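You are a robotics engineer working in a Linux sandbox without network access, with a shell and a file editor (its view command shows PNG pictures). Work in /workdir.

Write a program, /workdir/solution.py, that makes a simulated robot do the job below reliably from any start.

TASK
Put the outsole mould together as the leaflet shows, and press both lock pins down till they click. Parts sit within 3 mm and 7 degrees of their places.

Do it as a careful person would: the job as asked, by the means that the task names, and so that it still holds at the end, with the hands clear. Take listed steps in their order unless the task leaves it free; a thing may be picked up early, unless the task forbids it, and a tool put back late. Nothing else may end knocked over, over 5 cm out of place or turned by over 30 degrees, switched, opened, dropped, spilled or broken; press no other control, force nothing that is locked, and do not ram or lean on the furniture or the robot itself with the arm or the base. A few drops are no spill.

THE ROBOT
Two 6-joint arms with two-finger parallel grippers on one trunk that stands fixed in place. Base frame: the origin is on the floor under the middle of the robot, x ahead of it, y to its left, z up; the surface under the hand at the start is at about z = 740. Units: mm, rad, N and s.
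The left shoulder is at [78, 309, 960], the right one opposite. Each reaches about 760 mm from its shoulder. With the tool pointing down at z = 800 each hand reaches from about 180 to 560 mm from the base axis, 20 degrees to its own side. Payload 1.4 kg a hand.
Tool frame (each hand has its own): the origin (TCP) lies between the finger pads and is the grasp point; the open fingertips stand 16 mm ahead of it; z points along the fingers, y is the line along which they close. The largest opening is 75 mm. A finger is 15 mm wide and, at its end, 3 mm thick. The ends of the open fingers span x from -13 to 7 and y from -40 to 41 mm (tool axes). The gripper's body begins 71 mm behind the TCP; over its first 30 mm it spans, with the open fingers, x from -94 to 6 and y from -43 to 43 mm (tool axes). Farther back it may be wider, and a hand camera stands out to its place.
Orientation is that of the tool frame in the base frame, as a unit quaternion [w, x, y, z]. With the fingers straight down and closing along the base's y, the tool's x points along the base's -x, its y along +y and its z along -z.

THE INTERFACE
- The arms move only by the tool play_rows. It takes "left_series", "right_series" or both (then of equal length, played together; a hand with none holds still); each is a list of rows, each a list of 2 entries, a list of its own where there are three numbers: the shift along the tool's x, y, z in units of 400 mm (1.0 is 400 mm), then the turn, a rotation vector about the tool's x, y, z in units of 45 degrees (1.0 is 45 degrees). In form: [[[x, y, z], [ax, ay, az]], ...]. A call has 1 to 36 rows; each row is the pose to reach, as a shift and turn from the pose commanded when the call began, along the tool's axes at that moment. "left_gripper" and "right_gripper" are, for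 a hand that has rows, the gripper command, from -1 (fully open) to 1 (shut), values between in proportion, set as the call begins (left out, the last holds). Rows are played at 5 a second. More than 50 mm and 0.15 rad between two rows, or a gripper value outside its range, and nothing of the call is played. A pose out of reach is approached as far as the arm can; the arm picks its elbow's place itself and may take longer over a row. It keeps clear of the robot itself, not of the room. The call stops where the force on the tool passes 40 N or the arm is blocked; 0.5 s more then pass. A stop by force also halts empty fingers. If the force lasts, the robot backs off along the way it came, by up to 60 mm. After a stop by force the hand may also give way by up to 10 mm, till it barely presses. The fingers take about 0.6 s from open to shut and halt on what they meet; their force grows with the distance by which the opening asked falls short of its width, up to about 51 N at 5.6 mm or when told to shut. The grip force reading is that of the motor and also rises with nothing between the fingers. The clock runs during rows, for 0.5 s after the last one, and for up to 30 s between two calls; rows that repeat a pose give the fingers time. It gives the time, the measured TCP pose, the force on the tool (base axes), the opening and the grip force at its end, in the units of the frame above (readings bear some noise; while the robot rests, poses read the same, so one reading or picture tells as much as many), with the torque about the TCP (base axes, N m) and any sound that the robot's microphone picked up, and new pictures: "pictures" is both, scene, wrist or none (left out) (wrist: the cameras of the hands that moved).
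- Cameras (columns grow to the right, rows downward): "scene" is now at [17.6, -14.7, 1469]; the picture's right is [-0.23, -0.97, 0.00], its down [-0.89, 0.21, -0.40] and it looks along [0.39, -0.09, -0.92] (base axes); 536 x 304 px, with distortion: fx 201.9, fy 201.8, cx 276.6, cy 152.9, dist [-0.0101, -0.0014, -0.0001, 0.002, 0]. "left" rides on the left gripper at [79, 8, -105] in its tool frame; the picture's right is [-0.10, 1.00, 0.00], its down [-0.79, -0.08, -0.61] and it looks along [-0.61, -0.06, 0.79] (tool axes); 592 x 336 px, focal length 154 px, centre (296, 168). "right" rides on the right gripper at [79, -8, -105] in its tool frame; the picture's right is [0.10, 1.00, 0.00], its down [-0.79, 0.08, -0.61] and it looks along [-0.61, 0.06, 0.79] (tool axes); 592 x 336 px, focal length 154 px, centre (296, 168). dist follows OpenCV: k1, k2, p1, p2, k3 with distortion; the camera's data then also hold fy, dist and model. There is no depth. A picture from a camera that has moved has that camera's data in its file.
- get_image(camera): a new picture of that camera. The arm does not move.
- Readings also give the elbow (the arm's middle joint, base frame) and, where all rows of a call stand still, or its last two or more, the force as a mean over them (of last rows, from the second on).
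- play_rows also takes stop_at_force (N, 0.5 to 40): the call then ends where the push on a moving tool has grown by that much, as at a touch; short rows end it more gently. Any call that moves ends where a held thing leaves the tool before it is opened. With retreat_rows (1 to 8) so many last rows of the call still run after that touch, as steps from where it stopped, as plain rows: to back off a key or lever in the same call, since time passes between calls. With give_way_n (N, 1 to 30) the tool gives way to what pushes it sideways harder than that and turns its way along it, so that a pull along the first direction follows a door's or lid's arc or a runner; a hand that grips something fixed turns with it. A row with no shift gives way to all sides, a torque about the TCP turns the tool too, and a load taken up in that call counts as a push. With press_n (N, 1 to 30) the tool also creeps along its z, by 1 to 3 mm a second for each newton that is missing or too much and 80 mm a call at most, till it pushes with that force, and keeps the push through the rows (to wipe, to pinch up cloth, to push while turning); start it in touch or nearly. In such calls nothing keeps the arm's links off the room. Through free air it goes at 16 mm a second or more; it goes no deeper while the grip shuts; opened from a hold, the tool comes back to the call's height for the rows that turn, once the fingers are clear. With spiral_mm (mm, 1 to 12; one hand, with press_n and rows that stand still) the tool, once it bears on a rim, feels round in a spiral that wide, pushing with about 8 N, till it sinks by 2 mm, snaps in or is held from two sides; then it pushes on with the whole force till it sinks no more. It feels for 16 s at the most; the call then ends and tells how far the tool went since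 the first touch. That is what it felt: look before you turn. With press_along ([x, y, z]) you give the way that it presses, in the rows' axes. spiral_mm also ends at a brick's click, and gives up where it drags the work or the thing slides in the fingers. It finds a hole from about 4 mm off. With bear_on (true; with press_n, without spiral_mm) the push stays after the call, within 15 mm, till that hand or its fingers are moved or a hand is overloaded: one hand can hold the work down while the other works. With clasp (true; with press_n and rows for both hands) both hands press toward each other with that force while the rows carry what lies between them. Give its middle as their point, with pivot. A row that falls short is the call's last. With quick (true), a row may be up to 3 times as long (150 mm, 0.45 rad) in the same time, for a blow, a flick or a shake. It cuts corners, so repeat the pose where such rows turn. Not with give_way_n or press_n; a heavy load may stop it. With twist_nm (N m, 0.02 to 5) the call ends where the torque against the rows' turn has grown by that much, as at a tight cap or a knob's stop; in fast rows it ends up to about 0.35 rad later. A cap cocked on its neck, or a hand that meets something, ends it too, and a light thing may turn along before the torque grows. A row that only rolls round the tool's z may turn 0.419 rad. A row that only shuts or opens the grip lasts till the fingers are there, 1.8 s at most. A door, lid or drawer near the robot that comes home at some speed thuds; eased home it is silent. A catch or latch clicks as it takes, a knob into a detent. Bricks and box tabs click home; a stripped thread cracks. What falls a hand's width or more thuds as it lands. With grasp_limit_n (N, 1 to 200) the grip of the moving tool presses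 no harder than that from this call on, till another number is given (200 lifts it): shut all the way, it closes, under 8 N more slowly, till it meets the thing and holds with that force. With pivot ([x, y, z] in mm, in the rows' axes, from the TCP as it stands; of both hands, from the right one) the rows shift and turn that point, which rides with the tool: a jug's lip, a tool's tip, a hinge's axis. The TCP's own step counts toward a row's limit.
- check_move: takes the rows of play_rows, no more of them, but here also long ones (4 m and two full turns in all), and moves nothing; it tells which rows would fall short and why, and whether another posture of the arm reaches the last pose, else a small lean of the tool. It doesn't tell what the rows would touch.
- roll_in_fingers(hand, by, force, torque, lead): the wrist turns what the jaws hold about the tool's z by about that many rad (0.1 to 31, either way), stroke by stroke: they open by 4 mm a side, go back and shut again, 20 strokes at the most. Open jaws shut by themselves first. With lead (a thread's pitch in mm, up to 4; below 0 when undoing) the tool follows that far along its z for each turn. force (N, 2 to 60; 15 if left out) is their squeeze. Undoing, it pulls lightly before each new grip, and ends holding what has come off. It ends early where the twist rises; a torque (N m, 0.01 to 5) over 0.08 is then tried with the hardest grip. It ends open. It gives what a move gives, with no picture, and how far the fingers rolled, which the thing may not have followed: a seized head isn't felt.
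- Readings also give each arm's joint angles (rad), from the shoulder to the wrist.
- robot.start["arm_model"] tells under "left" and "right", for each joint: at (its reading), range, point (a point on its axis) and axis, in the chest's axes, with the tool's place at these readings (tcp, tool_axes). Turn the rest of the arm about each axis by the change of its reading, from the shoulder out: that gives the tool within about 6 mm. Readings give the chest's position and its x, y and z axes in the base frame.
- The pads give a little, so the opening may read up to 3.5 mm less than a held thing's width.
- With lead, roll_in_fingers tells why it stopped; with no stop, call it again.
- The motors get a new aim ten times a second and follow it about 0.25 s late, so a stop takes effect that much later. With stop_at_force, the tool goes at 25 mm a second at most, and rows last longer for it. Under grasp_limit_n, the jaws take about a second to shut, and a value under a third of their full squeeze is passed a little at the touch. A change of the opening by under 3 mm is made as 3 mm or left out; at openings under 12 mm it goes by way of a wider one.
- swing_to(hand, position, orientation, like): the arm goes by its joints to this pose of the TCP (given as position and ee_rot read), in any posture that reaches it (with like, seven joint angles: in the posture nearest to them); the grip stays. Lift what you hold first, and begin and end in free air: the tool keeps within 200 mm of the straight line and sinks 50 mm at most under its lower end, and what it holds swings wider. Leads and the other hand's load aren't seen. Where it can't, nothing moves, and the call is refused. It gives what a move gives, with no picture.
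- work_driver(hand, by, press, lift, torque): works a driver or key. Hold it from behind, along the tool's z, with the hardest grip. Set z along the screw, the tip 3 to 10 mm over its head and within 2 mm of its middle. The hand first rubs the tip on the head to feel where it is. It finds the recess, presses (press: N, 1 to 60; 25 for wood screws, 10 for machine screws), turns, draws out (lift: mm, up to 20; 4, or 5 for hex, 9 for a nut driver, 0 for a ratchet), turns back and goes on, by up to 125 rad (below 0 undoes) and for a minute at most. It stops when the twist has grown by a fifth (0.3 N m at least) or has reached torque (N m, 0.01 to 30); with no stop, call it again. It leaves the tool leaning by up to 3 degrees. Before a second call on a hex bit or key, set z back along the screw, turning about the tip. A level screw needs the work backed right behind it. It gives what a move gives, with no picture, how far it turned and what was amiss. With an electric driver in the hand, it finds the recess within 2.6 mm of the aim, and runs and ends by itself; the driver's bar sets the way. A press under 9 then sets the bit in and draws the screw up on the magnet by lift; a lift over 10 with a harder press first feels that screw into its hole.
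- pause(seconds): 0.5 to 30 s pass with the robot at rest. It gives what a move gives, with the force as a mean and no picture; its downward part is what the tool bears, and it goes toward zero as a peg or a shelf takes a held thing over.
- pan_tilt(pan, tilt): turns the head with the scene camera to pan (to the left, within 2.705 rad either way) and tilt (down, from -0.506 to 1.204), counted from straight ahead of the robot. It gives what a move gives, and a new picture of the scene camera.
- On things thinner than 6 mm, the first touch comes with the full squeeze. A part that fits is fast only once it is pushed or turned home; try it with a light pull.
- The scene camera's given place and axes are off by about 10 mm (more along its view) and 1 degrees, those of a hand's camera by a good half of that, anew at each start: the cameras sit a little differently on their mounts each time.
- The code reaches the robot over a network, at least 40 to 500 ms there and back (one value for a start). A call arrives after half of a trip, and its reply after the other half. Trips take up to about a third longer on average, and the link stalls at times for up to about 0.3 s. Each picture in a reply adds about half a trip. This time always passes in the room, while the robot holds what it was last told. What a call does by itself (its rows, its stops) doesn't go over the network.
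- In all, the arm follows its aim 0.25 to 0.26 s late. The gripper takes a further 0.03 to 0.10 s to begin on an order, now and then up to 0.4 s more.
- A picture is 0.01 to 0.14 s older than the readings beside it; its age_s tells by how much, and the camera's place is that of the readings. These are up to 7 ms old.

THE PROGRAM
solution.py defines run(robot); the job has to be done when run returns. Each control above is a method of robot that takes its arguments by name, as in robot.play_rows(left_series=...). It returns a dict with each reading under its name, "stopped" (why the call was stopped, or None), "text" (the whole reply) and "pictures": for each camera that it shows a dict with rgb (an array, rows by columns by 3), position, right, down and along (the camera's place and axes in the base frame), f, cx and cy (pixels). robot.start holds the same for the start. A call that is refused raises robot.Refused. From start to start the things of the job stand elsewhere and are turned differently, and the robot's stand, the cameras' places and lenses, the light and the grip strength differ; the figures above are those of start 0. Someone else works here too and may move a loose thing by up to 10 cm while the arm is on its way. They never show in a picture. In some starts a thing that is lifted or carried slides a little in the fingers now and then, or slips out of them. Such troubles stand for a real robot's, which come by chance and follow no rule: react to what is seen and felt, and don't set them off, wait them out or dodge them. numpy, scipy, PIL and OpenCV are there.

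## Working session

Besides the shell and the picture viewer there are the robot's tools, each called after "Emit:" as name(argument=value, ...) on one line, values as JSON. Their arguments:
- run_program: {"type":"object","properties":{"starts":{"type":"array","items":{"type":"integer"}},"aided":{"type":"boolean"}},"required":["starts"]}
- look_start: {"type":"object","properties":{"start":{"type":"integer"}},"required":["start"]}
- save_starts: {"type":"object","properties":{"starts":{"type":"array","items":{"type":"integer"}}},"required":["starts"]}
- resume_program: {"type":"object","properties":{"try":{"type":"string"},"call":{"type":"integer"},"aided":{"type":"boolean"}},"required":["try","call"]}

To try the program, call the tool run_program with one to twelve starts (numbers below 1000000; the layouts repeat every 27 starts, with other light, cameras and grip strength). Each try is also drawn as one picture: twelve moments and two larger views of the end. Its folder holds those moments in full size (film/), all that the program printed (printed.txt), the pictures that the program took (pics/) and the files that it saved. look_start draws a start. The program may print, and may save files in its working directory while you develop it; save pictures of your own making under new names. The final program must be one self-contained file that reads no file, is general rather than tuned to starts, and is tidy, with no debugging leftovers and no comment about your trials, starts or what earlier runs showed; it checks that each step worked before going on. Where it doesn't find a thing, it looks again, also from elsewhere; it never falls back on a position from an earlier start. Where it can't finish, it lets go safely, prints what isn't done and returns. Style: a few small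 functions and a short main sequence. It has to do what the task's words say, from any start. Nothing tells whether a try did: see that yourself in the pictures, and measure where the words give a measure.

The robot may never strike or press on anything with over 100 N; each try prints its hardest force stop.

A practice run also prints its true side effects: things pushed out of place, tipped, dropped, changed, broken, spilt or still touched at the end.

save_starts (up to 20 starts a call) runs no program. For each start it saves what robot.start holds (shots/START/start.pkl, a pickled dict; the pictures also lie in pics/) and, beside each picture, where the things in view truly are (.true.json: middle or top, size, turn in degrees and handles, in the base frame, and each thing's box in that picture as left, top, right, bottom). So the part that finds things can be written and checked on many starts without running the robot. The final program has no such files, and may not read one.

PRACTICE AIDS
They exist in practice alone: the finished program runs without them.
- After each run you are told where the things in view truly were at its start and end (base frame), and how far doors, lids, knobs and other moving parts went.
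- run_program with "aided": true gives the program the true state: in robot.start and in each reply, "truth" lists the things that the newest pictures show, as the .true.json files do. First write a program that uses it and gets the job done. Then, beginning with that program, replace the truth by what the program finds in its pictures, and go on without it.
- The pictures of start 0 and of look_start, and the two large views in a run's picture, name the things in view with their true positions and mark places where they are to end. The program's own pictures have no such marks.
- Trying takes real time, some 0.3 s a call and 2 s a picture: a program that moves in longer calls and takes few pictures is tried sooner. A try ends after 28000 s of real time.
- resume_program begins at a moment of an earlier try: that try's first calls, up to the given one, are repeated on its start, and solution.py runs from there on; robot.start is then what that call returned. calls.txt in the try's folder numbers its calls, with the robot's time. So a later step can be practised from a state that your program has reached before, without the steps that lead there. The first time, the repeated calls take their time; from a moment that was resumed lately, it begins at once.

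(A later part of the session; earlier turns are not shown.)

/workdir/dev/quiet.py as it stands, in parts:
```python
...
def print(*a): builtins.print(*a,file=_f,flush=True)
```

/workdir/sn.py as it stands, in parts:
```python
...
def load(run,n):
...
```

```bash
cd /workdir && cat dev/hook.py dev/full.py dev/x2.py dev/x3.py res.py lg.sh; cat dry.py
```

```text
# ======== development harness
import builtins, pickle, sys, time, traceback
np.set_printoptions(precision=2, suppress=True, linewidth=200)
_out = open('out.txt', 'w')
LOG = []
import re
def dbg(*a): builtins.print(f'[{len(LOG)}]', re.sub(r'(?<=[\[ ]) +','',' '.join(map(str,a))), file=_out, flush=True)
KEYS=set()
class Tap:
    def __init__(s, robot): s._r = robot; s.start = robot.start; s.Refused = robot.Refused; s.last = robot.start
    def __getattr__(s, name):
        f = getattr(s._r, name)
        def call(**kw):
            try: o = f(**kw)
            except s.Refused as e:
                LOG.append((name, kw, {'refused': str(e)})); dbg('REFUSED', name, e); raise
            LOG.append((name, kw, o)); s.last = o
            if o.get('stopped'): dbg('STOPPED', o['stopped'][:150])
            for line in o['text'].split('\n'):
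                if not re.match('(left|right)[_ ]|t: |chest|head pan|stop|truth',line): dbg('SOUND',line[:150])
            if set(o)-KEYS: dbg('KEYS',set(o)-KEYS); KEYS.update(o)
            return o
        return call
NAMES={'heel tread plate':'heel','arch tread plate':'arch','ball tread plate':'ball','toe tread plate':'toe','size stamp':'stamp','heel filler':'filler','mould frame':'frame','mould lid':'lid','guide pin':'guide pin','air vent':'vent','pouring bush':'bush','lock pin':'lock pin'}
TAP=[]
def all_truth():
    for o in [TAP[0].start]+[l[2] for l in LOG]:
        t=o.get('truth') or []
        yield from (t['things'] if isinstance(t,dict) else t)
BASE=[]
def base_centre():
    if BASE: return BASE[0]
    for t in all_truth():
        if t['name']=='pouring bush': return np.array([t['centre'][0]+104,t['centre'][1]-324.7,740])
def truth_of(thing):
    B=base_centre(); m=moved(thing.where(),thing.middle)
    if B is None: return ''
    t=TAP[0].last.get('truth') or []
    c=[(rot_z(90*DEG)@(t['centre']-B),t) for t in (t['things'] if isinstance(t,dict) else t) if NAMES.get(t['name'])==thing.name]
    if not c: return ''
    p,t=min(c,key=lambda x:norm(x[0]-m)); return f"true err {np.round(m-p,1)} yaw {t['yaw']+90:.0f} tilt {t['tilt']}"
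def show(thing):
    w=thing.where(); return f"{thing.name} {np.round(w[:3,3],1)} yaw {heading(w)/DEG:.1f} up {np.round(w[:2,2]/DEG,1)} {truth_of(thing)}"
def drawview(world,view,things,scale=2,gain=1.2):
    im=cv2.resize(np.clip(view.rgb[...,::-1]*gain,0,255).astype(np.uint8),None,fx=scale,fy=scale,interpolation=cv2.INTER_CUBIC)
    for t in things:
        rows,tones=world.visible_edges(view,t) if t.prisms[0].tone else ([],0)
        if t.name=='leaflet':
            for x,y in view.pixels(moved(t.pose,t.corners[len(t.corners)//2:])): cv2.circle(im,(int(x*scale),int(y*scale)),1,(255,0,0),-1)
        if not len(rows): continue
        px=view.pixels(rows[:,0]); r,n,o,c,s=world.measure(view,t,world.covariance,0)
        for (x,y),oo,cc in zip(px,o,c):
            cv2.circle(im,(int(((x+.5)*scale-.5)*16),int(((y+.5)*scale-.5)*16)),12,(0,255,0) if cc>.3 and abs(oo)<1 else (0,0,255),-1,cv2.LINE_AA,4)
    return im
def wrap(cls,name):
    def deco(f):
        old=getattr(cls,name); setattr(cls,name,lambda s,*a,**k:f(old,s,*a,**k))
    return deco
@wrap(Cell,'look')
def _(old,s,arm,*a,**k):
    E={k:x.copy() for k,x in arm.errors.items()}; v=old(s,arm,*a,**k); E,arm.errors=arm.errors,E; T=arm.tool(); arm.errors=E; e=twist_between(T,arm.tool())
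    dbg('look',arm.name[0],np.round(arm.tool()[:3,3]),'inn',np.round(e[:3],1),' '.join(f'{t.name[:3]}{g*100:.0f}' for t,g in v.shares.items() if g>=0),f'q3 {arm.angles[2]:.1f} |',rel(arm) if arm.load else '')
    cv2.imwrite(f'o{len(LOG):04d}.jpg',drawview(s,v,s.things)); return v
@wrap(Cell,'recognise')
def _(old,s,view,names,spot,radius,*x):
    o2=s.observe; R=[]
    def obs(v,th,*a,**k): g=o2(v,th,*a,**k); R.append(f'{th[0].name}@{heading(th[0].pose)/DEG:.0f}:{g[0][0]:.2f}'); return g
    s.observe=obs
    try: n,w=old(s,view,names,spot,radius,*x)
    finally: del s.observe
    dbg('  recognise',np.round(spot),' '.join(sorted(R,key=lambda r:-float(r.split(':')[1]))[:3]),'->',n and show(Thing(n,w))); return n,w
SNAP={}
@wrap(Cell,'picture')
def _(old,s,arm):
    v=old(s,arm)
    SNAP[len(LOG)]=dict(arm=arm.name,cov=np.float32(s.covariance),things=[(t.name,t.pose.copy(),t.holder and t.holder.name) for t in s.things],
        arms={a.name:dict(errors={k:e.copy() for k,e in a.errors.items()},angles=a.angles,direction=a.direction,width=a.width,table_hue=a.table_hue,table_light=getattr(a,'table_light',None)) for a in s.arms})
    return v
_init=Trouble.__init__
def _tinit(s,*a): _init(s,*a); dbg('TROUBLE',*a)
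Trouble.__init__=_tinit
def rel(arm):
    t=arm.load
    return f"{t.name} {np.round(t.where()[:3,3],1)} up {np.round(t.where()[:2,2]/DEG,1)} yaw {heading(t.where())/DEG:.1f} {truth_of(t).split(' yaw')[0][5:]}" if t else f"T {np.round(arm.tool()[:3,3],1)}"
WATCH=[]
def watch():
    t=TAP[0].last.get('truth') or []
    return ' '.join(f"{x['name'].split()[-1]}{np.int32(x['centre'])}t{x['tilt']}" for x in (t['things'] if isinstance(t,dict) else t) if NAMES.get(x['name']) in WATCH and x['centre'][2]>770)
def force(arm): return np.round(rot_z(90*DEG)@TAP[0].last[arm.name+'_wrist_force'],1)
@wrap(Arm,'glide')
def _(old,s,tool,*a,**k):
    r=old(s,tool,*a,**k); e=twist_between(tool,s.tool()); dbg('  glide err',np.round(e[:3],1),np.round(e[3:]/DEG,1),'F',force(s),rel(s)); return r
@wrap(Arm,'grip')
def _(old,s,w,**k):
    T=s.tool(); r=old(s,w,**k); dbg('  grip',round(w,1),'moved',np.round(s.tool()[:3,3]-T[:3,3],1),'w',s.width,rel(s),'leads',np.int32(s.leads.ravel()*1000)); return r
CHUNK=[0]
@wrap(Arm,'urge')
def _(old,s,steps,*a,**k):
    if CHUNK[0]:
        def play(aims,**kk):
            del s.play
            for i in range(0,len(aims),CHUNK[0]):
                r=s.play(aims[i:i+CHUNK[0]],**kk); dbg('     .',i+CHUNK[0],'F',force(s),rel(s))
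            return r
        s.play=play
    r=old(s,steps,*a,**k); e=twist_between(steps[-1][0],s.tool()); dbg('  urge  lag',np.round(e[:3],1),np.round(e[3:]/DEG,1),'F',force(s),rel(s),watch()); return r
KIN=[]
@wrap(Arm,'read')
def _(old,s,r):
    old(s,r); KIN.append((len(LOG),s.name,getattr(s,'aim',s.angles).copy(),s.angles.copy(),np.r_[r[s.name+'_wrist_force'],r[s.name+'_torque']],r.get(s.name+'_mean force'),r['t']))
def pitch_of(T): return round(math.atan2(-T[2,0],-T[2,2])/DEG)
def desc(h): return '-' if not h else f'{h.arm.name[0]} c{h.cost:.1f} w{h.width:.0f} p{pitch_of(h.start@h.grip)}/{pitch_of(h.goal@h.grip)} y{heading(-h.start@h.grip)/DEG:.0f}/{heading(-h.goal@h.grip)/DEG:.0f}'
def state(s):
    return dict(cov=s.covariance.copy(),things=[(t.name,t.pose.copy(),t.holder and t.holder.name) for t in s.things],arm=s.arm.name,missing=list(s.missing),fallen=set(s.fallen),base=base_centre(),
      fitted=[(SEATS.index(k),s.things.index(t)) for k,t in s.fitted.items()],
      arms={a.name:{k:v for k,v in pickle.loads(pickle.dumps({k:v for k,v in a.__dict__.items() if k not in('robot','load')})).items()} for a in s.arms})
def restore(robot,S):
    c=Fitter(robot); A={a.name:a for a in c.arms}
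    for t in list(c.things): c.remove(t)
    for name,where,h in S['things']:
        t=c.add(name,where.copy(),np.zeros(6)); t.holder=A.get(h)
        if h: A[h].load=t
    c.base=c.things[0]; c.covariance=S['cov']; c.arm=A[S['arm']]; c.missing=S['missing']; c.fallen=S.get('fallen',set()); BASE.extend([S['base']] if S.get('base') is not None else []); c.fitted={SEATS[i]:c.things[j] for i,j in S['fitted']}
    for h,d in S['arms'].items(): A[h].__dict__.update(d)
    return c
CHECK={}
@wrap(Fitter,'fit')
def _(old,s,seat):
    CHECK[SEATS.index(seat)]=(len(LOG),state(s)); dbg('=====',SEATS.index(seat),seat.name,'t',TAP[0].last['t']); old(s,seat); dbg('===== done',show(s.fitted[seat]))
@wrap(Fitter,'plan')
def _(old,s,thing,seat):
    t0=time.time(); h=old(s,thing,seat); dbg('== plan',show(thing),'|',desc(h),f'o{h.opening:.0f} tilt{(h.start@h.grip)[2,1]:.2f}','->',h.seat and h.seat.name,np.round(h.goal[:3,3]),f'{time.time()-t0:.1f}s'); return h
@wrap(Fitter,'feel_in')
def _(old,s,arm,seat,goal,way,lean,aside):
    dbg('== feel',seat.name,np.round(way[:2],1),round(lean/DEG),aside,'goal',np.round(goal[:3,3],1)); old(s,arm,seat,goal,way,lean,aside)
@wrap(Fitter,'sink')
def _(old,s,*a):
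    r=old(s,*a); dbg('== sunk',r,np.round(a[0].load.where()[:3,3]-a[2][:3,3],1),truth_of(a[0].load)); return r
@wrap(Fitter,'check_load')
def _(old,s,arm):
    p=arm.load.pose.copy(); old(s,arm); e=twist_between(p,arm.load.pose)
    if norm(e[:3])>1.5 or norm(e[3:])>2*DEG: dbg('== slid',np.round(e[:3],1),np.round(e[3:]/DEG,1),rel(arm))
@wrap(Fitter,'recover')
def _(old,s):
    dbg('== recover',s.arm.width); old(s)
@wrap(Fitter,'press')
def _(old,s,pin):
    CHECK['press',len(s.fitted)]=(len(LOG),state(s)); dbg('== press',show(pin)); r=old(s,pin); dbg('== pressed',show(pin)); return r
@wrap(Fitter,'is_seated')
def _(old,s,thing,seat):
    r=old(s,thing,seat); dbg('== seated',r,show(thing)); return r
def run(robot):
    tap = Tap(robot)
    TAP.append(tap)
    try: main(tap)
    except Exception:
        dbg(traceback.format_exc()[-700:]); builtins.print(traceback.format_exc()[-150:])
    finally: pickle.dump((dict(robot.start), LOG), open('log.pkl', 'wb')); pickle.dump(SNAP,open('snap.pkl','wb')); pickle.dump(KIN,open('kin.pkl','wb')); pickle.dump(CHECK,open('check.pkl','wb'))
def main(robot):
    c=Fitter(robot); c.park(c.arms[1]); c.find_leaflet(c.find_mould(c.arms[0])+c.find_mould(c.arms[1])); c.survey(c.missing)
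    for seat in SEATS: c.fit(seat)
    c.park(c.arm)
def pin_trials(c,seat,n):
    WATCH[:]=['vent','lid','lock pin']
    while True:
        thing=c.locate(seat); hold=c.plan(thing,seat); end=hold.seat; arm=hold.arm; c.pick(thing,hold)
        if end: break
        c.put_down(arm,hold.goal); c.release(arm)
    for k in range(n):
        c.insert(arm,seat,hold.goal)
        if k<n-1: arm.glide(raised(arm.tool(),55),5); dbg('== out',rel(arm),watch())
    c.release(arm); c.is_seated(thing,seat); c.fitted[seat]=thing
    try: c.press(thing)
    except Trouble: c.recover(); c.look(c.arm)
def main(robot):
    c=Fitter(robot); c.park(c.arms[1]); c.find_leaflet(c.find_mould(c.arms[0])+c.find_mould(c.arms[1])); c.survey(c.missing)
    for seat in SEATS[6:13]: c.fit(seat)
    for k in (13,14): CHECK[k]=(len(LOG),state(c)); pin_trials(c,SEATS[k],3)
    c.park(c.arm)
# res.py run key [seats expr] : builds solution.py that resumes at a check point
import pickle,sys,base64,zlib,os,numpy as np
run,key=sys.argv[1],eval(sys.argv[2]); n,S=pickle.load(open(f'/workdir/runs/{run}/check.pkl','rb'))[key]
if S.get('base') is None:
    st,L=pickle.load(open(f'/workdir/runs/{run}/log.pkl','rb'))
    for o in [st]+[l[2] for l in L]:
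        t=o.get('truth') or []
        b=[x for x in (t['things'] if isinstance(t,dict) else t) if x['name']=='pouring bush']
        if b: S['base']=np.array([b[0]['centre'][0]+104,b[0]['centre'][1]-324.7,740]); break
body=sys.argv[3] if len(sys.argv)>3 else '[c.fit(s) for s in SEATS if s not in c.fitted]; c.park(c.arm)'
open('/workdir/dev/res.py','w').write(f"import base64,zlib\ndef main(robot):\n    c=restore(robot,pickle.loads(zlib.decompress(base64.b64decode({base64.b64encode(zlib.compress(pickle.dumps(S)))!r}))))\n    {body}\n")
os.system('/workdir/mk.sh '+os.environ.get('X','')+' dev/res.py'); L=range(int(open(f'/workdir/runs/{run}/out.txt').read().split('\n[')[-1].split(']')[0])) if not os.path.exists(f'/workdir/runs/{run}/log.pkl') else pickle.load(open(f'/workdir/runs/{run}/log.pkl','rb'))[1]
print('resume',run,'at call',len(open(f'/workdir/runs/{run}/calls.txt').readlines())-len(L)+n)
#!/bin/bash
# lg.sh run from to [pattern to drop]
awk -v a=$2 -v b=$3 -F'[][]' '$2>=a && $2<=b' /workdir/runs/$1/out.txt | grep -vE "${4:-glide err}" | sed -E 's/ leads \[.*//; s/ (lid|rac|fra|ven|bus|gui|loc)[0-9]+\b/&/g' | cut -c1-${W:-190}
from core import *
import json,types
NAMES={'heel tread plate':'heel','arch tread plate':'arch','ball tread plate':'ball','toe tread plate':'toe','size stamp':'stamp','heel filler':'filler','mould frame':'frame','mould lid':'lid','guide pin':'guide pin','air vent':'vent','pouring bush':'bush','lock pin':'lock pin'}
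class Fake:
    Refused=KeyError
    def __init__(s,st): s.start=st
def play(s,aims,width=None,**k):
    s.aim=np.array(aims[-1]); s.angles=np.array(getattr(s,'_goal',s.aim)); s.__dict__.pop('_goal',None)
    if width is not None: s.width=width or W[0]
    return {'text':'click','stopped':None}
def follow(s,path,width=None):
    c=C[0]; tools=[s.root()@chain(a+s.bias(s.angles))[0] for a in path]
    h=hand_clearance(tools,{s.width},c.standing())
    if h<-1.5: NOTES.append(f'hit{h:.0f}')
    Q[0]=min(Q[0],min(a[2] for a in path)); s._goal=path[-1]; play(s,path,width)
def urge(s,steps):
    s._goal=s.nearest(steps[-1][0]); Q[0]=min(Q[0],s._goal[2]); return play(s,[s._goal])
Arm.play,Arm.follow,Arm.urge=play,follow,urge; Arm.settle_aim=lambda s:None
Cell.picture=lambda s,arm:None
Cell.look=lambda s,arm,view=None:types.SimpleNamespace(shares=collections.defaultdict(lambda:1))
World.doubt=lambda s,key,*a,**k:s.slots.setdefault(key,0)
def hand_over(s,thing,arm):
    tool,where=(arm or thing.holder).tool(),thing.where(); (arm or thing.holder).load=thing if arm else None
    thing.holder,thing.pose=arm,inverse(tool)@where if arm else where
World.hand_over=hand_over
W=[0];C=[None];NOTES=[];Q=[0]
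def pitch(T): return round(math.atan2(-T[2,0],-T[2,2])/DEG)
_plan=Fitter.plan
def plan(s,thing,seat):
    t0=time.time(); h=_plan(s,thing,seat); end=h.seat; W[0]=h.width-1
    NOTES.append(f"{h.arm.name[0]}{pitch(h.start@h.grip)}/{pitch(h.goal@h.grip)}c{h.cost:.0f}"+('' if end is seat else '>'+('twin' if end else str(np.int32(h.goal[:2,3]))))+(f'({time.time()-t0:.0f}s)' if time.time()-t0>5 else '')+(f' o{h.opening:.0f}w{h.width:.0f}t{(h.start@h.grip)[2,1]:.1f}' if thing.name=='lock pin' else '')); return h
Fitter.plan=plan
_put=Fitter.put_down
def put(s,arm,where): _put(s,arm,where); arm.load.pose=inverse(arm.tool())@where
Fitter.put_down=put
_sink=Fitter.sink
def sink(s,arm,seat,goal): r=_sink(s,arm,seat,goal); arm.angles=arm.aim=arm.nearest(goal@inverse(arm.load.pose)); return r
Fitter.sink=sink
_ways=Fitter.ways_in
def ways(s,*a): r=_ways(s,*a); NOTES.append('L'+'/'.join(f'{abs(l)/DEG:.0f}' for w,l in r)) if len(r)<2 or abs(r[0][1])<min(12*DEG,1.75/abs(a[1].half))-.01 else 0; return r
Fitter.ways_in=ways
Fitter.locate=lambda s,seat:min(s.loose([seat.name]),key=lambda t:norm(t.pose[:2,3]-s.place_of(seat)[:2,3]))
_seated=Fitter.is_seated
Fitter.is_seated=lambda s,t,seat:_seated(s,t,seat) or True
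def build(n):
    st=pickle.load(open(f'shots/{n}/start.pkl','rb')); T={}
    for f in glob.glob(f'shots/{n}/pics/*.true.json'):
        for x in json.load(open(f))['things']: T[x['name'],tuple(x.get('centre',()))]=x
    T=list(T.values()); bush=[x for x in T if x['name']=='pouring bush']; 
    b=bush[0]['centre'] if bush else (lambda v:(v[0]+74,v[1]))(min(x['centre'] for x in T if x['name']=='air vent'))
    B=np.array([b[0]+104,b[1]-324.7,740]); c=Fitter(Fake(st)); C[0]=c; R=rot_z(90*DEG)
    for a in c.arms: a.errors['stand'][:2]=(R@-B)[:2]-(0,-520)
    rack=pose((-324.7,-49,0),R); c.add('rack',rack,0)
    for name,xs in RACK_SEATS.items():
        for x in xs: c.add(name,rack@pose((x,0,RACK_TOP-(20 if name=='guide pin' else 7))),0)
    for x in T:
        if x['name']=='mould leaflet': p=R@(x['centre']-B); c.add('leaflet',pose((p[0],p[1],0),rot_z((x.get('yaw',-90)+90)*DEG))@pose((0,-96,0),rot_x(75*DEG)),0)
        name=NAMES.get(x['name'])
        if name and name not in RACK_SEATS:
            p=R@(x['centre']-B); yaw=(x['yaw']+90)*DEG
            w=pose(axes=rot_z(yaw+(PINYAW if name=='lock pin' else 0)))@rests(name)[0]; t=Thing(name,w); m=moved(w,t.middle); c.add(name,pose((p[0]-m[0],p[1]-m[1],0))@w,0)
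    if not c.named('leaflet'): c.add('leaflet',pose((0,200,0),rot_x(75*DEG)),0)
    return c,B
PINYAW=-90*DEG
if __name__=='__main__':
  for n in sys.argv[2:]:
    c,B=build(n); line=[]; only=sys.argv[1]
    for seat in SEATS:
        NOTES.clear(); Q[0]=0
        if not c.loose([seat.name]):
            c.fitted[seat]=c.add(seat.name,c.place_of(seat),0); continue
        try:
            if only!='all' and seat.name not in only: raise Trouble('')
            for k in range(5):
                c.bring(seat)
                if seat in c.fitted: break
            else: raise Trouble('loop')
        except Trouble as e:
            if str(e): NOTES.append(f'**{e}**')
            t=c.arm.load or c.locate(seat); t.holder=c.arm.load=None; t.pose=c.place_of(seat); c.fitted[seat]=t; c.arm.angles=c.arm.aim=c.arm.rest
        if NOTES: line.append(f"{seat.name[:3]} {' '.join(NOTES)}"+(f' q{Q[0]:.1f}' if Q[0]<-.75 else ''))
    print(n,np.int32(B[:2]),' | '.join(line),flush=True)
```

```bash
cd /workdir && ls runs/031_start2 | head -30; ls runs/031_start2/film; ls start0/pics; grep -nE "=====|seated|TROUBLE" runs/031_start2/out.txt | cut -c1-170
```

```text
calls.txt
check.pkl
film
film.png
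kin.pkl
log.pkl
o0025.jpg
o0027.jpg
o0031.jpg
o0034.jpg
o0036.jpg
o0038.jpg
o0040.jpg
o0042.jpg
o0044.jpg
o0046.jpg
o0048.jpg
o0050.jpg
o0052.jpg
o0054.jpg
o0057.jpg
o0060.jpg
o0062.jpg
o0064.jpg
o0066.jpg
o0068.jpg
o0070.jpg
o0072.jpg
o0074.jpg
o0076.jpg
00_0s.png
01_26s.png
02_60s.png
03_94s.png
04_122s.png
05_160s.png
06_232s.png
07_296s.png
08_367s.png
09_459s.png
10_635s.png
11_708s.png
000_left.json
000_left.png
000_right.json
000_right.png
000_scene.json
000_scene.png
46:[91] ===== 6 guide pin t 273.9
72:[120] == seated True guide pin [94.2 -0.2 12.1] yaw 59.6 up [-0. -0.4] true err [-0.1 -0.3 -0.4] yaw -45 tilt 0
73:[120] ===== done guide pin [94.8 0. 12. ] yaw 0.0 up [0. -0.] true err [0.5 0. -0.5] yaw -45 tilt 0
74:[120] ===== 7 guide pin t 330.6
103:[151] == seated True guide pin [-94.3 -1. 12.6] yaw 74.9 up [-0.3 -0. ] true err [-0.8 -1. 0.1] yaw -29 tilt 0
104:[151] ===== done guide pin [-94.8 -0. 12. ] yaw 0.0 up [0. -0.] true err [-1.1 -0. -0.5] yaw -29 tilt 0
105:[151] ===== 8 frame t 383.6
140:[189] == seated True frame [-0.2 -0.3 28.1] yaw 0.0 up [0.4 0.4] true err [0.6 0.5 0.1] yaw 0 tilt 0
141:[189] ===== done frame [0. -0. 28.] yaw 0.0 up [0. -0.] true err [0.7 0.8 -0. ] yaw 0 tilt 0
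142:[189] ===== 9 lid t 460.2
182:[231] == seated True lid [-0.1 -0.5 50.5] yaw -0.3 up [0.5 -0.6] true err [1.8 0. 0.5] yaw -1 tilt 0
183:[231] ===== done lid [0. -0. 50.] yaw 0.0 up [0. -0.] true err [1.7 0.8 0. ] yaw -1 tilt 0
184:[231] ===== 10 vent t 535.7
212:[261] == seated True vent [56.5 -1.7 50.7] yaw 59.9 up [0.4 0.1] true err [0.3 -0.6 0.4] yaw -60 tilt 0
213:[261] ===== done vent [57. -0.9 50.4] yaw -0.5 up [0.1 -0.4] true err [0.8 0. 0.1] yaw -60 tilt 0
214:[261] ===== 11 vent t 590.2
241:[290] == seated True vent [-68.2 -1.5 50.8] yaw 74.7 up [0.5 0.2] true err [-0.4 0.6 0.5] yaw -45 tilt 0
242:[290] ===== done vent [-67.9 -0.1 50.7] yaw -0.4 up [0.1 -0.5] true err [-0.1 1.8 0.5] yaw -45 tilt 0
243:[290] ===== 12 bush t 644.5
274:[323] == seated True bush [-37.1 -1.5 49.7] yaw 89.3 up [-0.6 -0.4] true err [0.4 0.4 -0.5] yaw -31 tilt 0
275:[323] ===== done bush [-37.6 -0.5 50.7] yaw -0.3 up [0.2 -0.6] true err [0.2 1.3 0.4] yaw -31 tilt 0
278:[325] TROUBLE no hand can take the lock pin
```

View /workdir/start0/pics/000_scene.png

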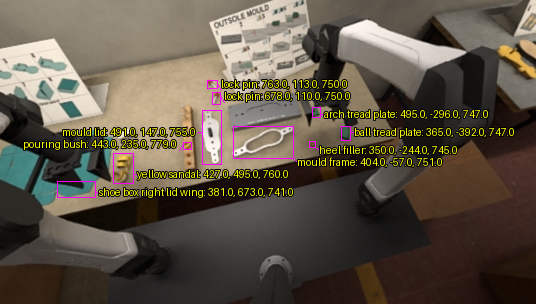

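```bash
cd /workdir && cat > gp.py <<'E'
import pickle,sys,numpy as np
run=sys.argv[1]; names=sys.argv[2].split(','); a,b=int(sys.argv[3]),int(sys.argv[4])
st,L=pickle.load(open(f'runs/{run}/log.pkl','rb'))
last=None
for i,l in enumerate(L):
    if not a<=i+1<=b: continue
    t=l[2].get('truth') or []
    t=t['things'] if isinstance(t,dict) else t
    s=' '.join(f"{x['name'].split()[-1]}({x['centre'][0]:.0f},{x['centre'][1]:.0f},{x['centre'][2]:.0f})y{x['yaw']}t{x['tilt']}" for x in t if any(n in x['name'] for n in names) and x['centre'][1]<100 and x['centre'][2]>765)
    if s and s!=last: print(i+1,s); last=s
E
python3 gp.py 031_start2 guide,lid,frame 150 325 | cut -c1-200; ./lg.sh 031_start2 205 231
```

```text
150 pin(497,16,780)y-135.0t0
166 frame(379,-2,781)y79.0t1 pin(497,16,780)y-135.0t0
167 frame(380,-2,781)y79.0t1 pin(497,16,780)y-135.0t0
168 pin(497,16,780)y-135.0t0
178 pin(498,16,780)y-133.0t2
179 pin(497,17,780)y-132.0t3
180 pin(496,17,780)y-124.0t3
181 pin(497,16,780)y-124.0t1
220 pin(498,16,780)y-123.0t2
221 pin(496,17,780)y-124.0t3
[206] look l [6. -10. 128.] inn [2. -1.3 0.2] bas58 fra20 lid64 q3 -0.0 | lid [5. -4. 99.3] up [-0.6 -12.6] yaw -0.0 err [1.6 -0.5 0.9]
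[209] look l [3. -16. 109.] inn [1.1 -0.3 -0.1] bas59 fra23 lid60 q3 0.0 | lid [1.7 -10.8 80.6] up [-0.1 -11.3] yaw -0.5 err [1.4 0. 1.3]
[214] look l [2. -11. 101.] inn [0.2 1. 0.6] bas57 fra4 lid57 q3 0.0 | lid [0.4 -5. 73. ] up [-0.2 -12.1] yaw 0.3 err [3.1 -0.4 1.6]
[219] look l [5. -14. 101.] inn [2.4 -0.5 0.3] bas66 fra17 lid62 q3 0.0 | lid [3. -8.4 72.6] up [-0.5 -11.9] yaw 0.1 err [4.6 0.2 1.3]
[220]  urge lag [2.6 -1.1 0.3] [-0.3 -0.2 -0.4] F [-1.6 -6.8 0.6] lid [2.8 1.6 67.4] up [-0.3 -11.6] yaw -0.4 err [3.4 0.4 1.1] 
[221]  urge lag [2.3 -1.5 -9.1] [-0.3 -0.6 -0.1] F [2.4 2.1 -0.8] lid [2.5 -1.6 53.8] up [-0.6 0.3] yaw -0.1 err [4.1 -0.8 0.8] 
[222]  urge lag [2.8 -1.1 2.7] [-0.3 -0.7 -0.1] F [2. 0.4 3.7] lid [3.1 -1.2 50.7] up [-0.7 0.3] yaw -0.1 err [4.7 -0.4 0.7] 
[223]  urge lag [2.9 -1.4 2.4] [-0.3 -0.7 -0.1] F [4.3 3.1 5. ] lid [3.2 -1.6 50.4] up [-0.7 0.3] yaw -0.1 err [4.7 -0.8 0.4] 
[225] look l [2. -1. 81.] inn [-2.8 0.3 0.6] bas54 gui92 fra8 lid52 q3 -0.3 | lid [0.5 -0.7 51.5] up [-0.1 0.1] yaw -0.3 err [2.2 0.1 1.5]
[225] == sunk True [0.5 -0.7 1.5] true err [2.2 0.1 1.5] yaw -1 tilt 0
[226]  grip 21.6 moved [0.2 -0. 0. ] w 21.6 T [2.4 -0.7 80.6]
[229] look l [2. -2. 110.] inn [-0.4 0.4 1.4] bas48 gui75 fra6 lid59 q3 -0.4 | 
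[231] look l [-2. -9. 143.] inn [0.1 -0.5 -2.3] bas75 gui53 gui70 loc75 fra12 lid60 q3 -0.2 | 
[231] == seated True lid [-0.1 -0.5 50.5] yaw -0.3 up [0.5 -0.6] true err [1.8 0. 0.5] yaw -1 tilt 0
[231] ===== done lid [0. -0. 50.] yaw 0.0 up [0. -0.] true err [1.7 0.8 0. ] yaw -1 tilt 0
[231] ===== 10 vent t 535.7
[231] == plan vent [-326.4 -145.1 27. ] yaw 90.0 up [0.1 -0. ] | l c3.5 w13 p20/20 y120/60 -> vent [58. -0. 50.] 0.0s
```

```bash
cd /workdir && grep -nE "=====|seated|TROUBLE|SOUND" runs/029_start1/out.txt | cut -c1-150 | tail -32; sed -i 's/and x\[.centre.\]\[1\]<100 //; s/x\[.centre.\]\[2\]>765/x["centre"][2]>765/' gp.py; python3 - <<'E'
import pickle
st,L=pickle.load(open('/workdir/runs/029_start1/log.pkl','rb'))
print(len(L))
print([l[2].get('truth') for l in L if l[2].get('truth')][-1])
print(L[-1][2]['text'][:1500])
E
```

```text
1:[0] ===== 7 guide pin t 556.5
28:[29] == seated True guide pin [-93.5 1.5 12.3] yaw 59.9 up [-1.4 -1.5] true err [-0.4 0.8 -0.2] yaw -30 tilt 0
29:[29] ===== done guide pin [-94.8 0. 12. ] yaw -0.0 up [0. -0.] true err [-1.1 0. -0.5] yaw -30 tilt 0
30:[29] ===== 8 frame t 610.7
68:[70] == seated True frame [0. -0.4 27.7] yaw -0.3 up [0.1 0.7] true err [-1.2 0.5 -0.3] yaw 0 tilt 0
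69:[70] ===== done frame [0. -0. 28.] yaw -0.0 up [0. -0.] true err [-1.3 0.8 -0. ] yaw 0 tilt 0
70:[70] ===== 9 lid t 685.0
112:[118] TROUBLE something is in the way of the right hand
158:[171] == seated True lid [0.7 -0.6 49.2] yaw 0.3 up [0.5 -0. ] true err [-0.4 1.2 -0.8] yaw 0 tilt 0
159:[171] ===== done lid [0. -0. 50.] yaw -0.0 up [0. -0.] true err [-1.3 1.8 0. ] yaw 0 tilt 0
160:[171] ===== 10 vent t 866.1
190:[203] == seated True vent [59.3 -0.5 51.5] yaw 104.9 up [-0.4 0. ] true err [-0.1 -0.4 1.2] yaw -46 tilt 0
191:[203] ===== done vent [58.1 -0.4 51. ] yaw 0.1 up [-0. -0.1] true err [-1.1 -0.4 0.7] yaw -46 tilt 0
192:[203] ===== 11 vent t 922.0
219:[234] == seated True vent [-67.2 -2.4 51.1] yaw 60.4 up [0.6 0.3] true err [-1.4 -0.3 0.9] yaw -14 tilt 0
220:[234] ===== done vent [-66.4 -0.9 50.9] yaw 0.1 up [-0.1 -0.3] true err [-0.7 1. 0.7] yaw -14 tilt 0
221:[234] ===== 12 bush t 995.0
255:[271] == seated True bush [-36.9 -2.7 51.3] yaw 60.2 up [1.2 1. ] true err [-0.9 -0.5 1. ] yaw -15 tilt 0
256:[271] ===== done bush [-36.1 -0.9 51. ] yaw 0.1 up [-0.1 -0.5] true err [-0.4 0.9 0.8] yaw -15 tilt 0
257:[271] ===== 13 lock pin t 1060.4
306:[327] == seated False lock pin [117.7 2.6 33.7] yaw 104.8 up [2.4 -4.2] true err [-0.3 0.3 0.6] yaw -71 tilt 1
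389:[409] TROUBLE the lock pin does not go in
431:[457] == seated False lock pin [118.1 2.5 33.3] yaw 105.0 up [1.3 -2.8] true err [-0.5 1. 0.3] yaw 98 tilt 0
496:[523] == seated False lock pin [118.4 5.6 24.9] yaw 105.2 up [2.6 -0.2] true err [3.5 -12.5 1.9] yaw 88 tilt 35
852:[1219] TROUBLE the lock pin is not in its place
859: CHECK[SEATS.index(seat)]=(len(LOG),state(s)); dbg('=====',SEATS.index(seat),seat.name,'t',TAP[0].last['t']); old(s,seat); dbg('===== done',show(sTraceback (most recent call last):
  File "<stdin>", line 2, in <module>
FileNotFoundError: [Errno 2] No such file or directory: '/workdir/runs/029_start1/log.pkl'
```

```bash
cd /workdir && W=230 ./lg.sh 029_start1 271 330 "NONE" | cut -c1-230; ls runs/029_start1 | grep -v jpg
```

```text
[271] look l [-34. 3. 123.] inn [-0.4 -0.1 -0. ] bas47 ven61 ven80 bus78 gui63 gui40 fra0 lid51 q3 -0.2 | 
[271] == seated True bush [-36.9 -2.7 51.3] yaw 60.2 up [1.2 1. ] true err [-0.9 -0.5 1. ] yaw -15 tilt 0
[271] ===== done bush [-36.1 -0.9 51. ] yaw 0.1 up [-0.1 -0.5] true err [-0.4 0.9 0.8] yaw -15 tilt 0
[271] ===== 13 lock pin t 1060.4
[273] look l [-329. -70. 63.] inn [-1.2 -0.3 0.2] bas61 rac91 q3 -0.3 | 
[273]  recognise [-358. -114. 0.] lock pin@139:0.68 lock pin@-46:0.51 lock pin@-123:0.50 -> lock pin [-325.6 -74.7 10.1] yaw -130.0 up [-36.8 -43.9] true err [26.2 30.5 0. ] yaw -44 tilt 90
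[273] == plan lock pin [-324.8 -75.7 10.1] yaw 48.9 up [-37.5 -43.3] true err [26.6 29.9 0. ] yaw -44 tilt 90 | l c9.8 w20 p50/50 y49/30 -> None [45. -194. 10.] 1.0s
[275] look l [-371. -130. 53.] inn [1.3 -1. 0.7] bas84 rac61 loc53 fra13 lid60 loc64 q3 0.9 | 
[276]  glide err [-0.2 0.3 -0.7] [-0.1 0.2 0.1] F [0.4 0.8 2.2] T [-371.8 -129.5 34.8]
[277] look l [-372. -130. 35.] inn [0.1 -0.7 -0.1] bas63 rac69 loc61 lid83 loc40 q3 0.9 | 
[278]  glide err [-1.2 3.5 2.2] [0.2 0.4 0.1] F [1.4 -2.1 2.8] T [-372.9 -126.1 19.7]
[279]  glide err [-0.9 0.5 0.9] [0.3 0.1 -0.2] F [0.3 2.1 1.5] T [-372.6 -129.1 18.4]
[280] look l [-373. -129. 18.] inn [-0.1 0.6 -0.2] rac82 loc28 lid4 loc10 q3 0.9 | 
[281]  grip 0 moved [0. 0. 0.] w 18.4 T [-372.7 -128.5 18.2]
[282] look l [-372. -128. 18.] inn [1.1 0. -0. ] rac81 loc23 lid0 loc4 q3 0.9 | lock pin [-324.8 -75.2 10.1] up [-38.1 -42.8] yaw 174.1 err [27.3 29.6 0.1]
[283]  glide err [-0. 2.9 1.7] [0.5 0. -0. ] F [0.1 -0.5 -1.7] lock pin [-324.8 -72.3 42.2] up [-38.1 -42.8] yaw -110.1 err [27.3 30.6 1. ]
[284] look l [-372. -126. 49.] inn [0.1 -0.5 -0.8] bas82 rac70 loc53 fra25 lid75 loc5 q3 0.9 | lock pin [-325.2 -72.9 40.9] up [-38. -42.9] yaw -47.1 err [26.9 29.9 -0.1]
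[287] look l [-17. -228. 38.] inn [-0.1 -0.2 -0.3] bas76 ven51 bus73 gui62 lid87 loc0 q3 0.7 | lock pin [44.5 -192.6 29.7] up [-49.7 -28.5] yaw 1.0 err [36.2 20. -0.1]
[288]  urge lag [-1. 0.5 0.6] [-0. 0.1 0.2] F [-2.5 -0.9 4.1] lock pin [44.4 -193. 9. ] up [-49.5 -28.8] yaw 16.0 err [36.3 20.4 -0.9]
[290]  grip 26.4 moved [0. 0. 0.] w 26.4 T [-16.8 -228.4 17.9]
[291]  glide err [-0.1 0.6 -0.4] [-0.1 0.2 0. ] F [-0.2 -1.2 -2.7] T [-16.9 -227.8 47.5]
[293] look l [-17. -228. 47.] inn [0.2 0.1 0.1] bas87 ven32 bus51 gui75 lid63 loc72 q3 0.7 | 
[295] look l [30. -194. 71.] inn [-0.2 1.5 -0.2] bas94 ven66 bus72 gui56 fra1 lid65 q3 -0.4 | 
[295]  recognise [1. -215. 0.] lock pin@-62:0.69 lock pin@85:0.40 lock pin@-155:0.34 -> lock pin [-48.2 -243.5 10.1] yaw 30.0 up [49.6 28.6] true err [-2.6 0. 0. ] yaw -61 tilt 90
[295] == plan lock pin [-48.2 -243.5 10.1] yaw -156.8 up [49.6 28.6] true err [-2.6 0. 0. ] yaw -61 tilt 90 | r c8.7 w20 p-35/56 y30/105 -> lock pin [120. -0. 13.] 0.0s
[299] look r [10. -210. 52.] inn [-0.2 1. -1.5] bas65 rac0 ven32 ven8 bus52 gui59 fra0 lid68 loc68 q3 0.3 | 
[300]  glide err [0.3 0.3 -0.6] [0.1 -0.3 -0.1] F [-0.3 -1.4 2.1] T [8.5 -211.6 36.8]
[301] look r [9. -211. 37.] inn [0.8 0.7 0.5] bas60 rac0 ven27 bus58 gui47 fra1 lid65 loc65 q3 0.3 | 
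[302]  glide err [0.3 1. -0.8] [0.2 0. -0. ] F [-0.6 -2.2 1.5] T [8.7 -210.9 18.6]
[303] look r [9. -210. 19.] inn [0.3 0.6 -0.1] bas80 ven29 bus53 fra1 lid78 loc67 q3 0.3 | 
[304]  grip 0 moved [-0.4 0.1 0.1] w 18.4 T [8.6 -210.2 18.6]
[305] look r [9. -210. 18.] inn [0. 0.2 -0.2] bas79 rac100 ven30 bus73 fra1 lid74 loc74 q3 0.3 | lock pin [-47.4 -243.7 9.9] up [49.9 28.1] yaw -48.9 err [-0.7 -1.4 -0. ]
[306]  glide err [-0.6 1.6 -0.5] [0.5 0.1 0.1] F [-0.4 2.9 -2.5] lock pin [-47.9 -242.1 39.3] up [49.9 28.2] yaw -3.7 err [-0.3 -0.8 0.4]
[307] look r [8. -209. 48.] inn [0.5 -0.3 -0.6] bas63 rac24 ven30 bus49 gui61 fra1 lid66 loc84 q3 0.3 | lock pin [-47.7 -242.6 38.8] up [49.7 28.5] yaw 17.0 err [-0.1 -1.1 0.2]
[307] == feel lock pin [-0.3 1. ] 12 0 goal [120.3 -0.2 13.3]
[309] look r [115. -5. 154.] inn [0.9 -0.1 0.3] bas70 rac62 ven33 ven19 bus35 gui84 fra3 lid57 loc60 q3 0.2 | lock pin [118. -9.9 89.2] up [-3.3 10.9] yaw 105.6 err [1.9 0. 0.6]
[309] == slid [-2.6 0.8 2.4] [0.7 -4.1 -0.2] lock pin [116.5 -6.9 88.5] up [-2.5 7.2] yaw 105.4 err [0.8 1. 0.3]
[310]  glide err [0.5 -2.7 -1.7] [-0.3 -0.2 0.1] F [0.5 -5.7 -0.4] lock pin [123. -9.8 70.3] up [-3.6 11.2] yaw 105.1 err [1.8 1.2 0.7]
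[312] look r [120. -4. 135.] inn [0.6 0.3 -0.8] bas66 rac60 ven29 ven18 bus48 gui82 fra3 lid57 loc74 q3 0.2 | lock pin [122.5 -9.7 69.5] up [-3.3 10.6] yaw 105.2 err [1.4 1.1 -0.1]
[313]  glide err [0.1 -0.4 -1.2] [-0.2 -0. -0. ] F [0.5 -3.5 0.2] lock pin [122.4 -7.4 60.8] up [-3.4 11. ] yaw 105.0 err [1.2 1.6 0.1]
[314] look r [120. -1. 126.] inn [-0.4 -0.5 -0.3] bas62 rac60 ven30 ven25 bus27 gui77 fra5 lid55 loc72 q3 0.2 | lock pin [122.1 -7.9 60.5] up [-3.6 11. ] yaw 105.1 err [0.8 1.1 -0.2]
[315]  urge lag [-0.8 -0.7 -9. ] [-0.8 -0. 0.2] F [2.5 -6.2 0.5] lock pin [118.8 1.2 48.1] up [-3.4 11.7] yaw 105.4 err [-0.4 0.5 -1.6]
[316]  urge lag [-1.4 2.6 -8. ] [-0.1 -0. 0.3] F [-1.4 1.6 2.9] lock pin [119. 2.3 45.3] up [-0.1 -0.5] yaw 105.4 err [0.6 2.1 -1.7]
[317]  urge lag [-1. 2.8 -0.6] [0.4 -0. 0.2] F [-1.4 2. 3.4] lock pin [119.3 3. 32.7] up [-0.1 -0.9] yaw 105.3 err [-0.1 1.5 -1.3]
[318]  urge lag [-0.9 3.6 9.5] [1.1 0.2 -0. ] F [-0.1 -3.4 10.4] lock pin [119.2 4.6 30.4] up [0.1 -1.6] yaw 105.0 err [0.9 1.7 -2.6]
[319]  urge lag [-0.4 2.4 3.2] [0.5 0.4 0. ] F [0.1 -1.8 6.8] lock pin [119.5 2.7 30.7] up [0.3 -1. ] yaw 105.1 err [0.4 0.2 -2.3]
[321] look r [120. -4. 98.] inn [-1.4 0.8 0.9] bas55 rac42 ven0 ven0 bus39 gui94 gui12 fra10 lid52 loc66 q3 0.5 | lock pin [118. 4.1 32.5] up [0.4 -1.4] yaw 105.0 err [-1.1 1.4 -0.6]
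[321] == sunk True [-2.4 4.4 19.2] true err [-1.1 1.4 -0.6] yaw -71 tilt 3
[322]  grip 26.2 moved [-0.1 0.3 0.3] w 26.2 T [120.2 -3.4 98.1]
[323]  glide err [-0.5 1.5 1.5] [0.1 0.1 0. ] F [0.3 -0.7 -1.7] T [119.8 -1.9 129.6]
[325] look r [121. -3. 128.] inn [1.3 -1.1 -1.5] bas54 rac46 ven0 ven0 bus45 gui80 fra4 lid54 loc43 q3 0.4 | 
[327] look r [117. 26. 134.] inn [-0.4 0.7 0.3] bas61 rac68 ven0 ven0 bus53 gui77 fra5 lid35 loc75 q3 -0.2 | 
[327] == seated False lock pin [117.7 2.6 33.7] yaw 104.8 up [2.4 -4.2] true err [-0.3 0.3 0.6] yaw -71 tilt 1
[327] == plan lock pin [117.7 2.6 33.7] yaw 104.8 up [2.4 -4.2] true err [-0.3 0.3 0.6] yaw -71 tilt 1 | r c3.7 w20 p24/21 y89/105 -> lock pin [120. -0. 13.] 0.0s
[329] look r [120. -5. 138.] inn [0.2 -0.1 -0. ] bas70 rac70 ven4 ven0 bus54 gui87 fra6 lid40 loc72 q3 -0.2 | 
[330]  glide err [0.2 0. 0.4] [0. -0.2 0.1] F [0.9 -1. 0.3] T [120.7 -6.8 118.2]
calls.txt
check.pkl
film.png
kin.pkl
out.txt
printed.txt
solution.py
```

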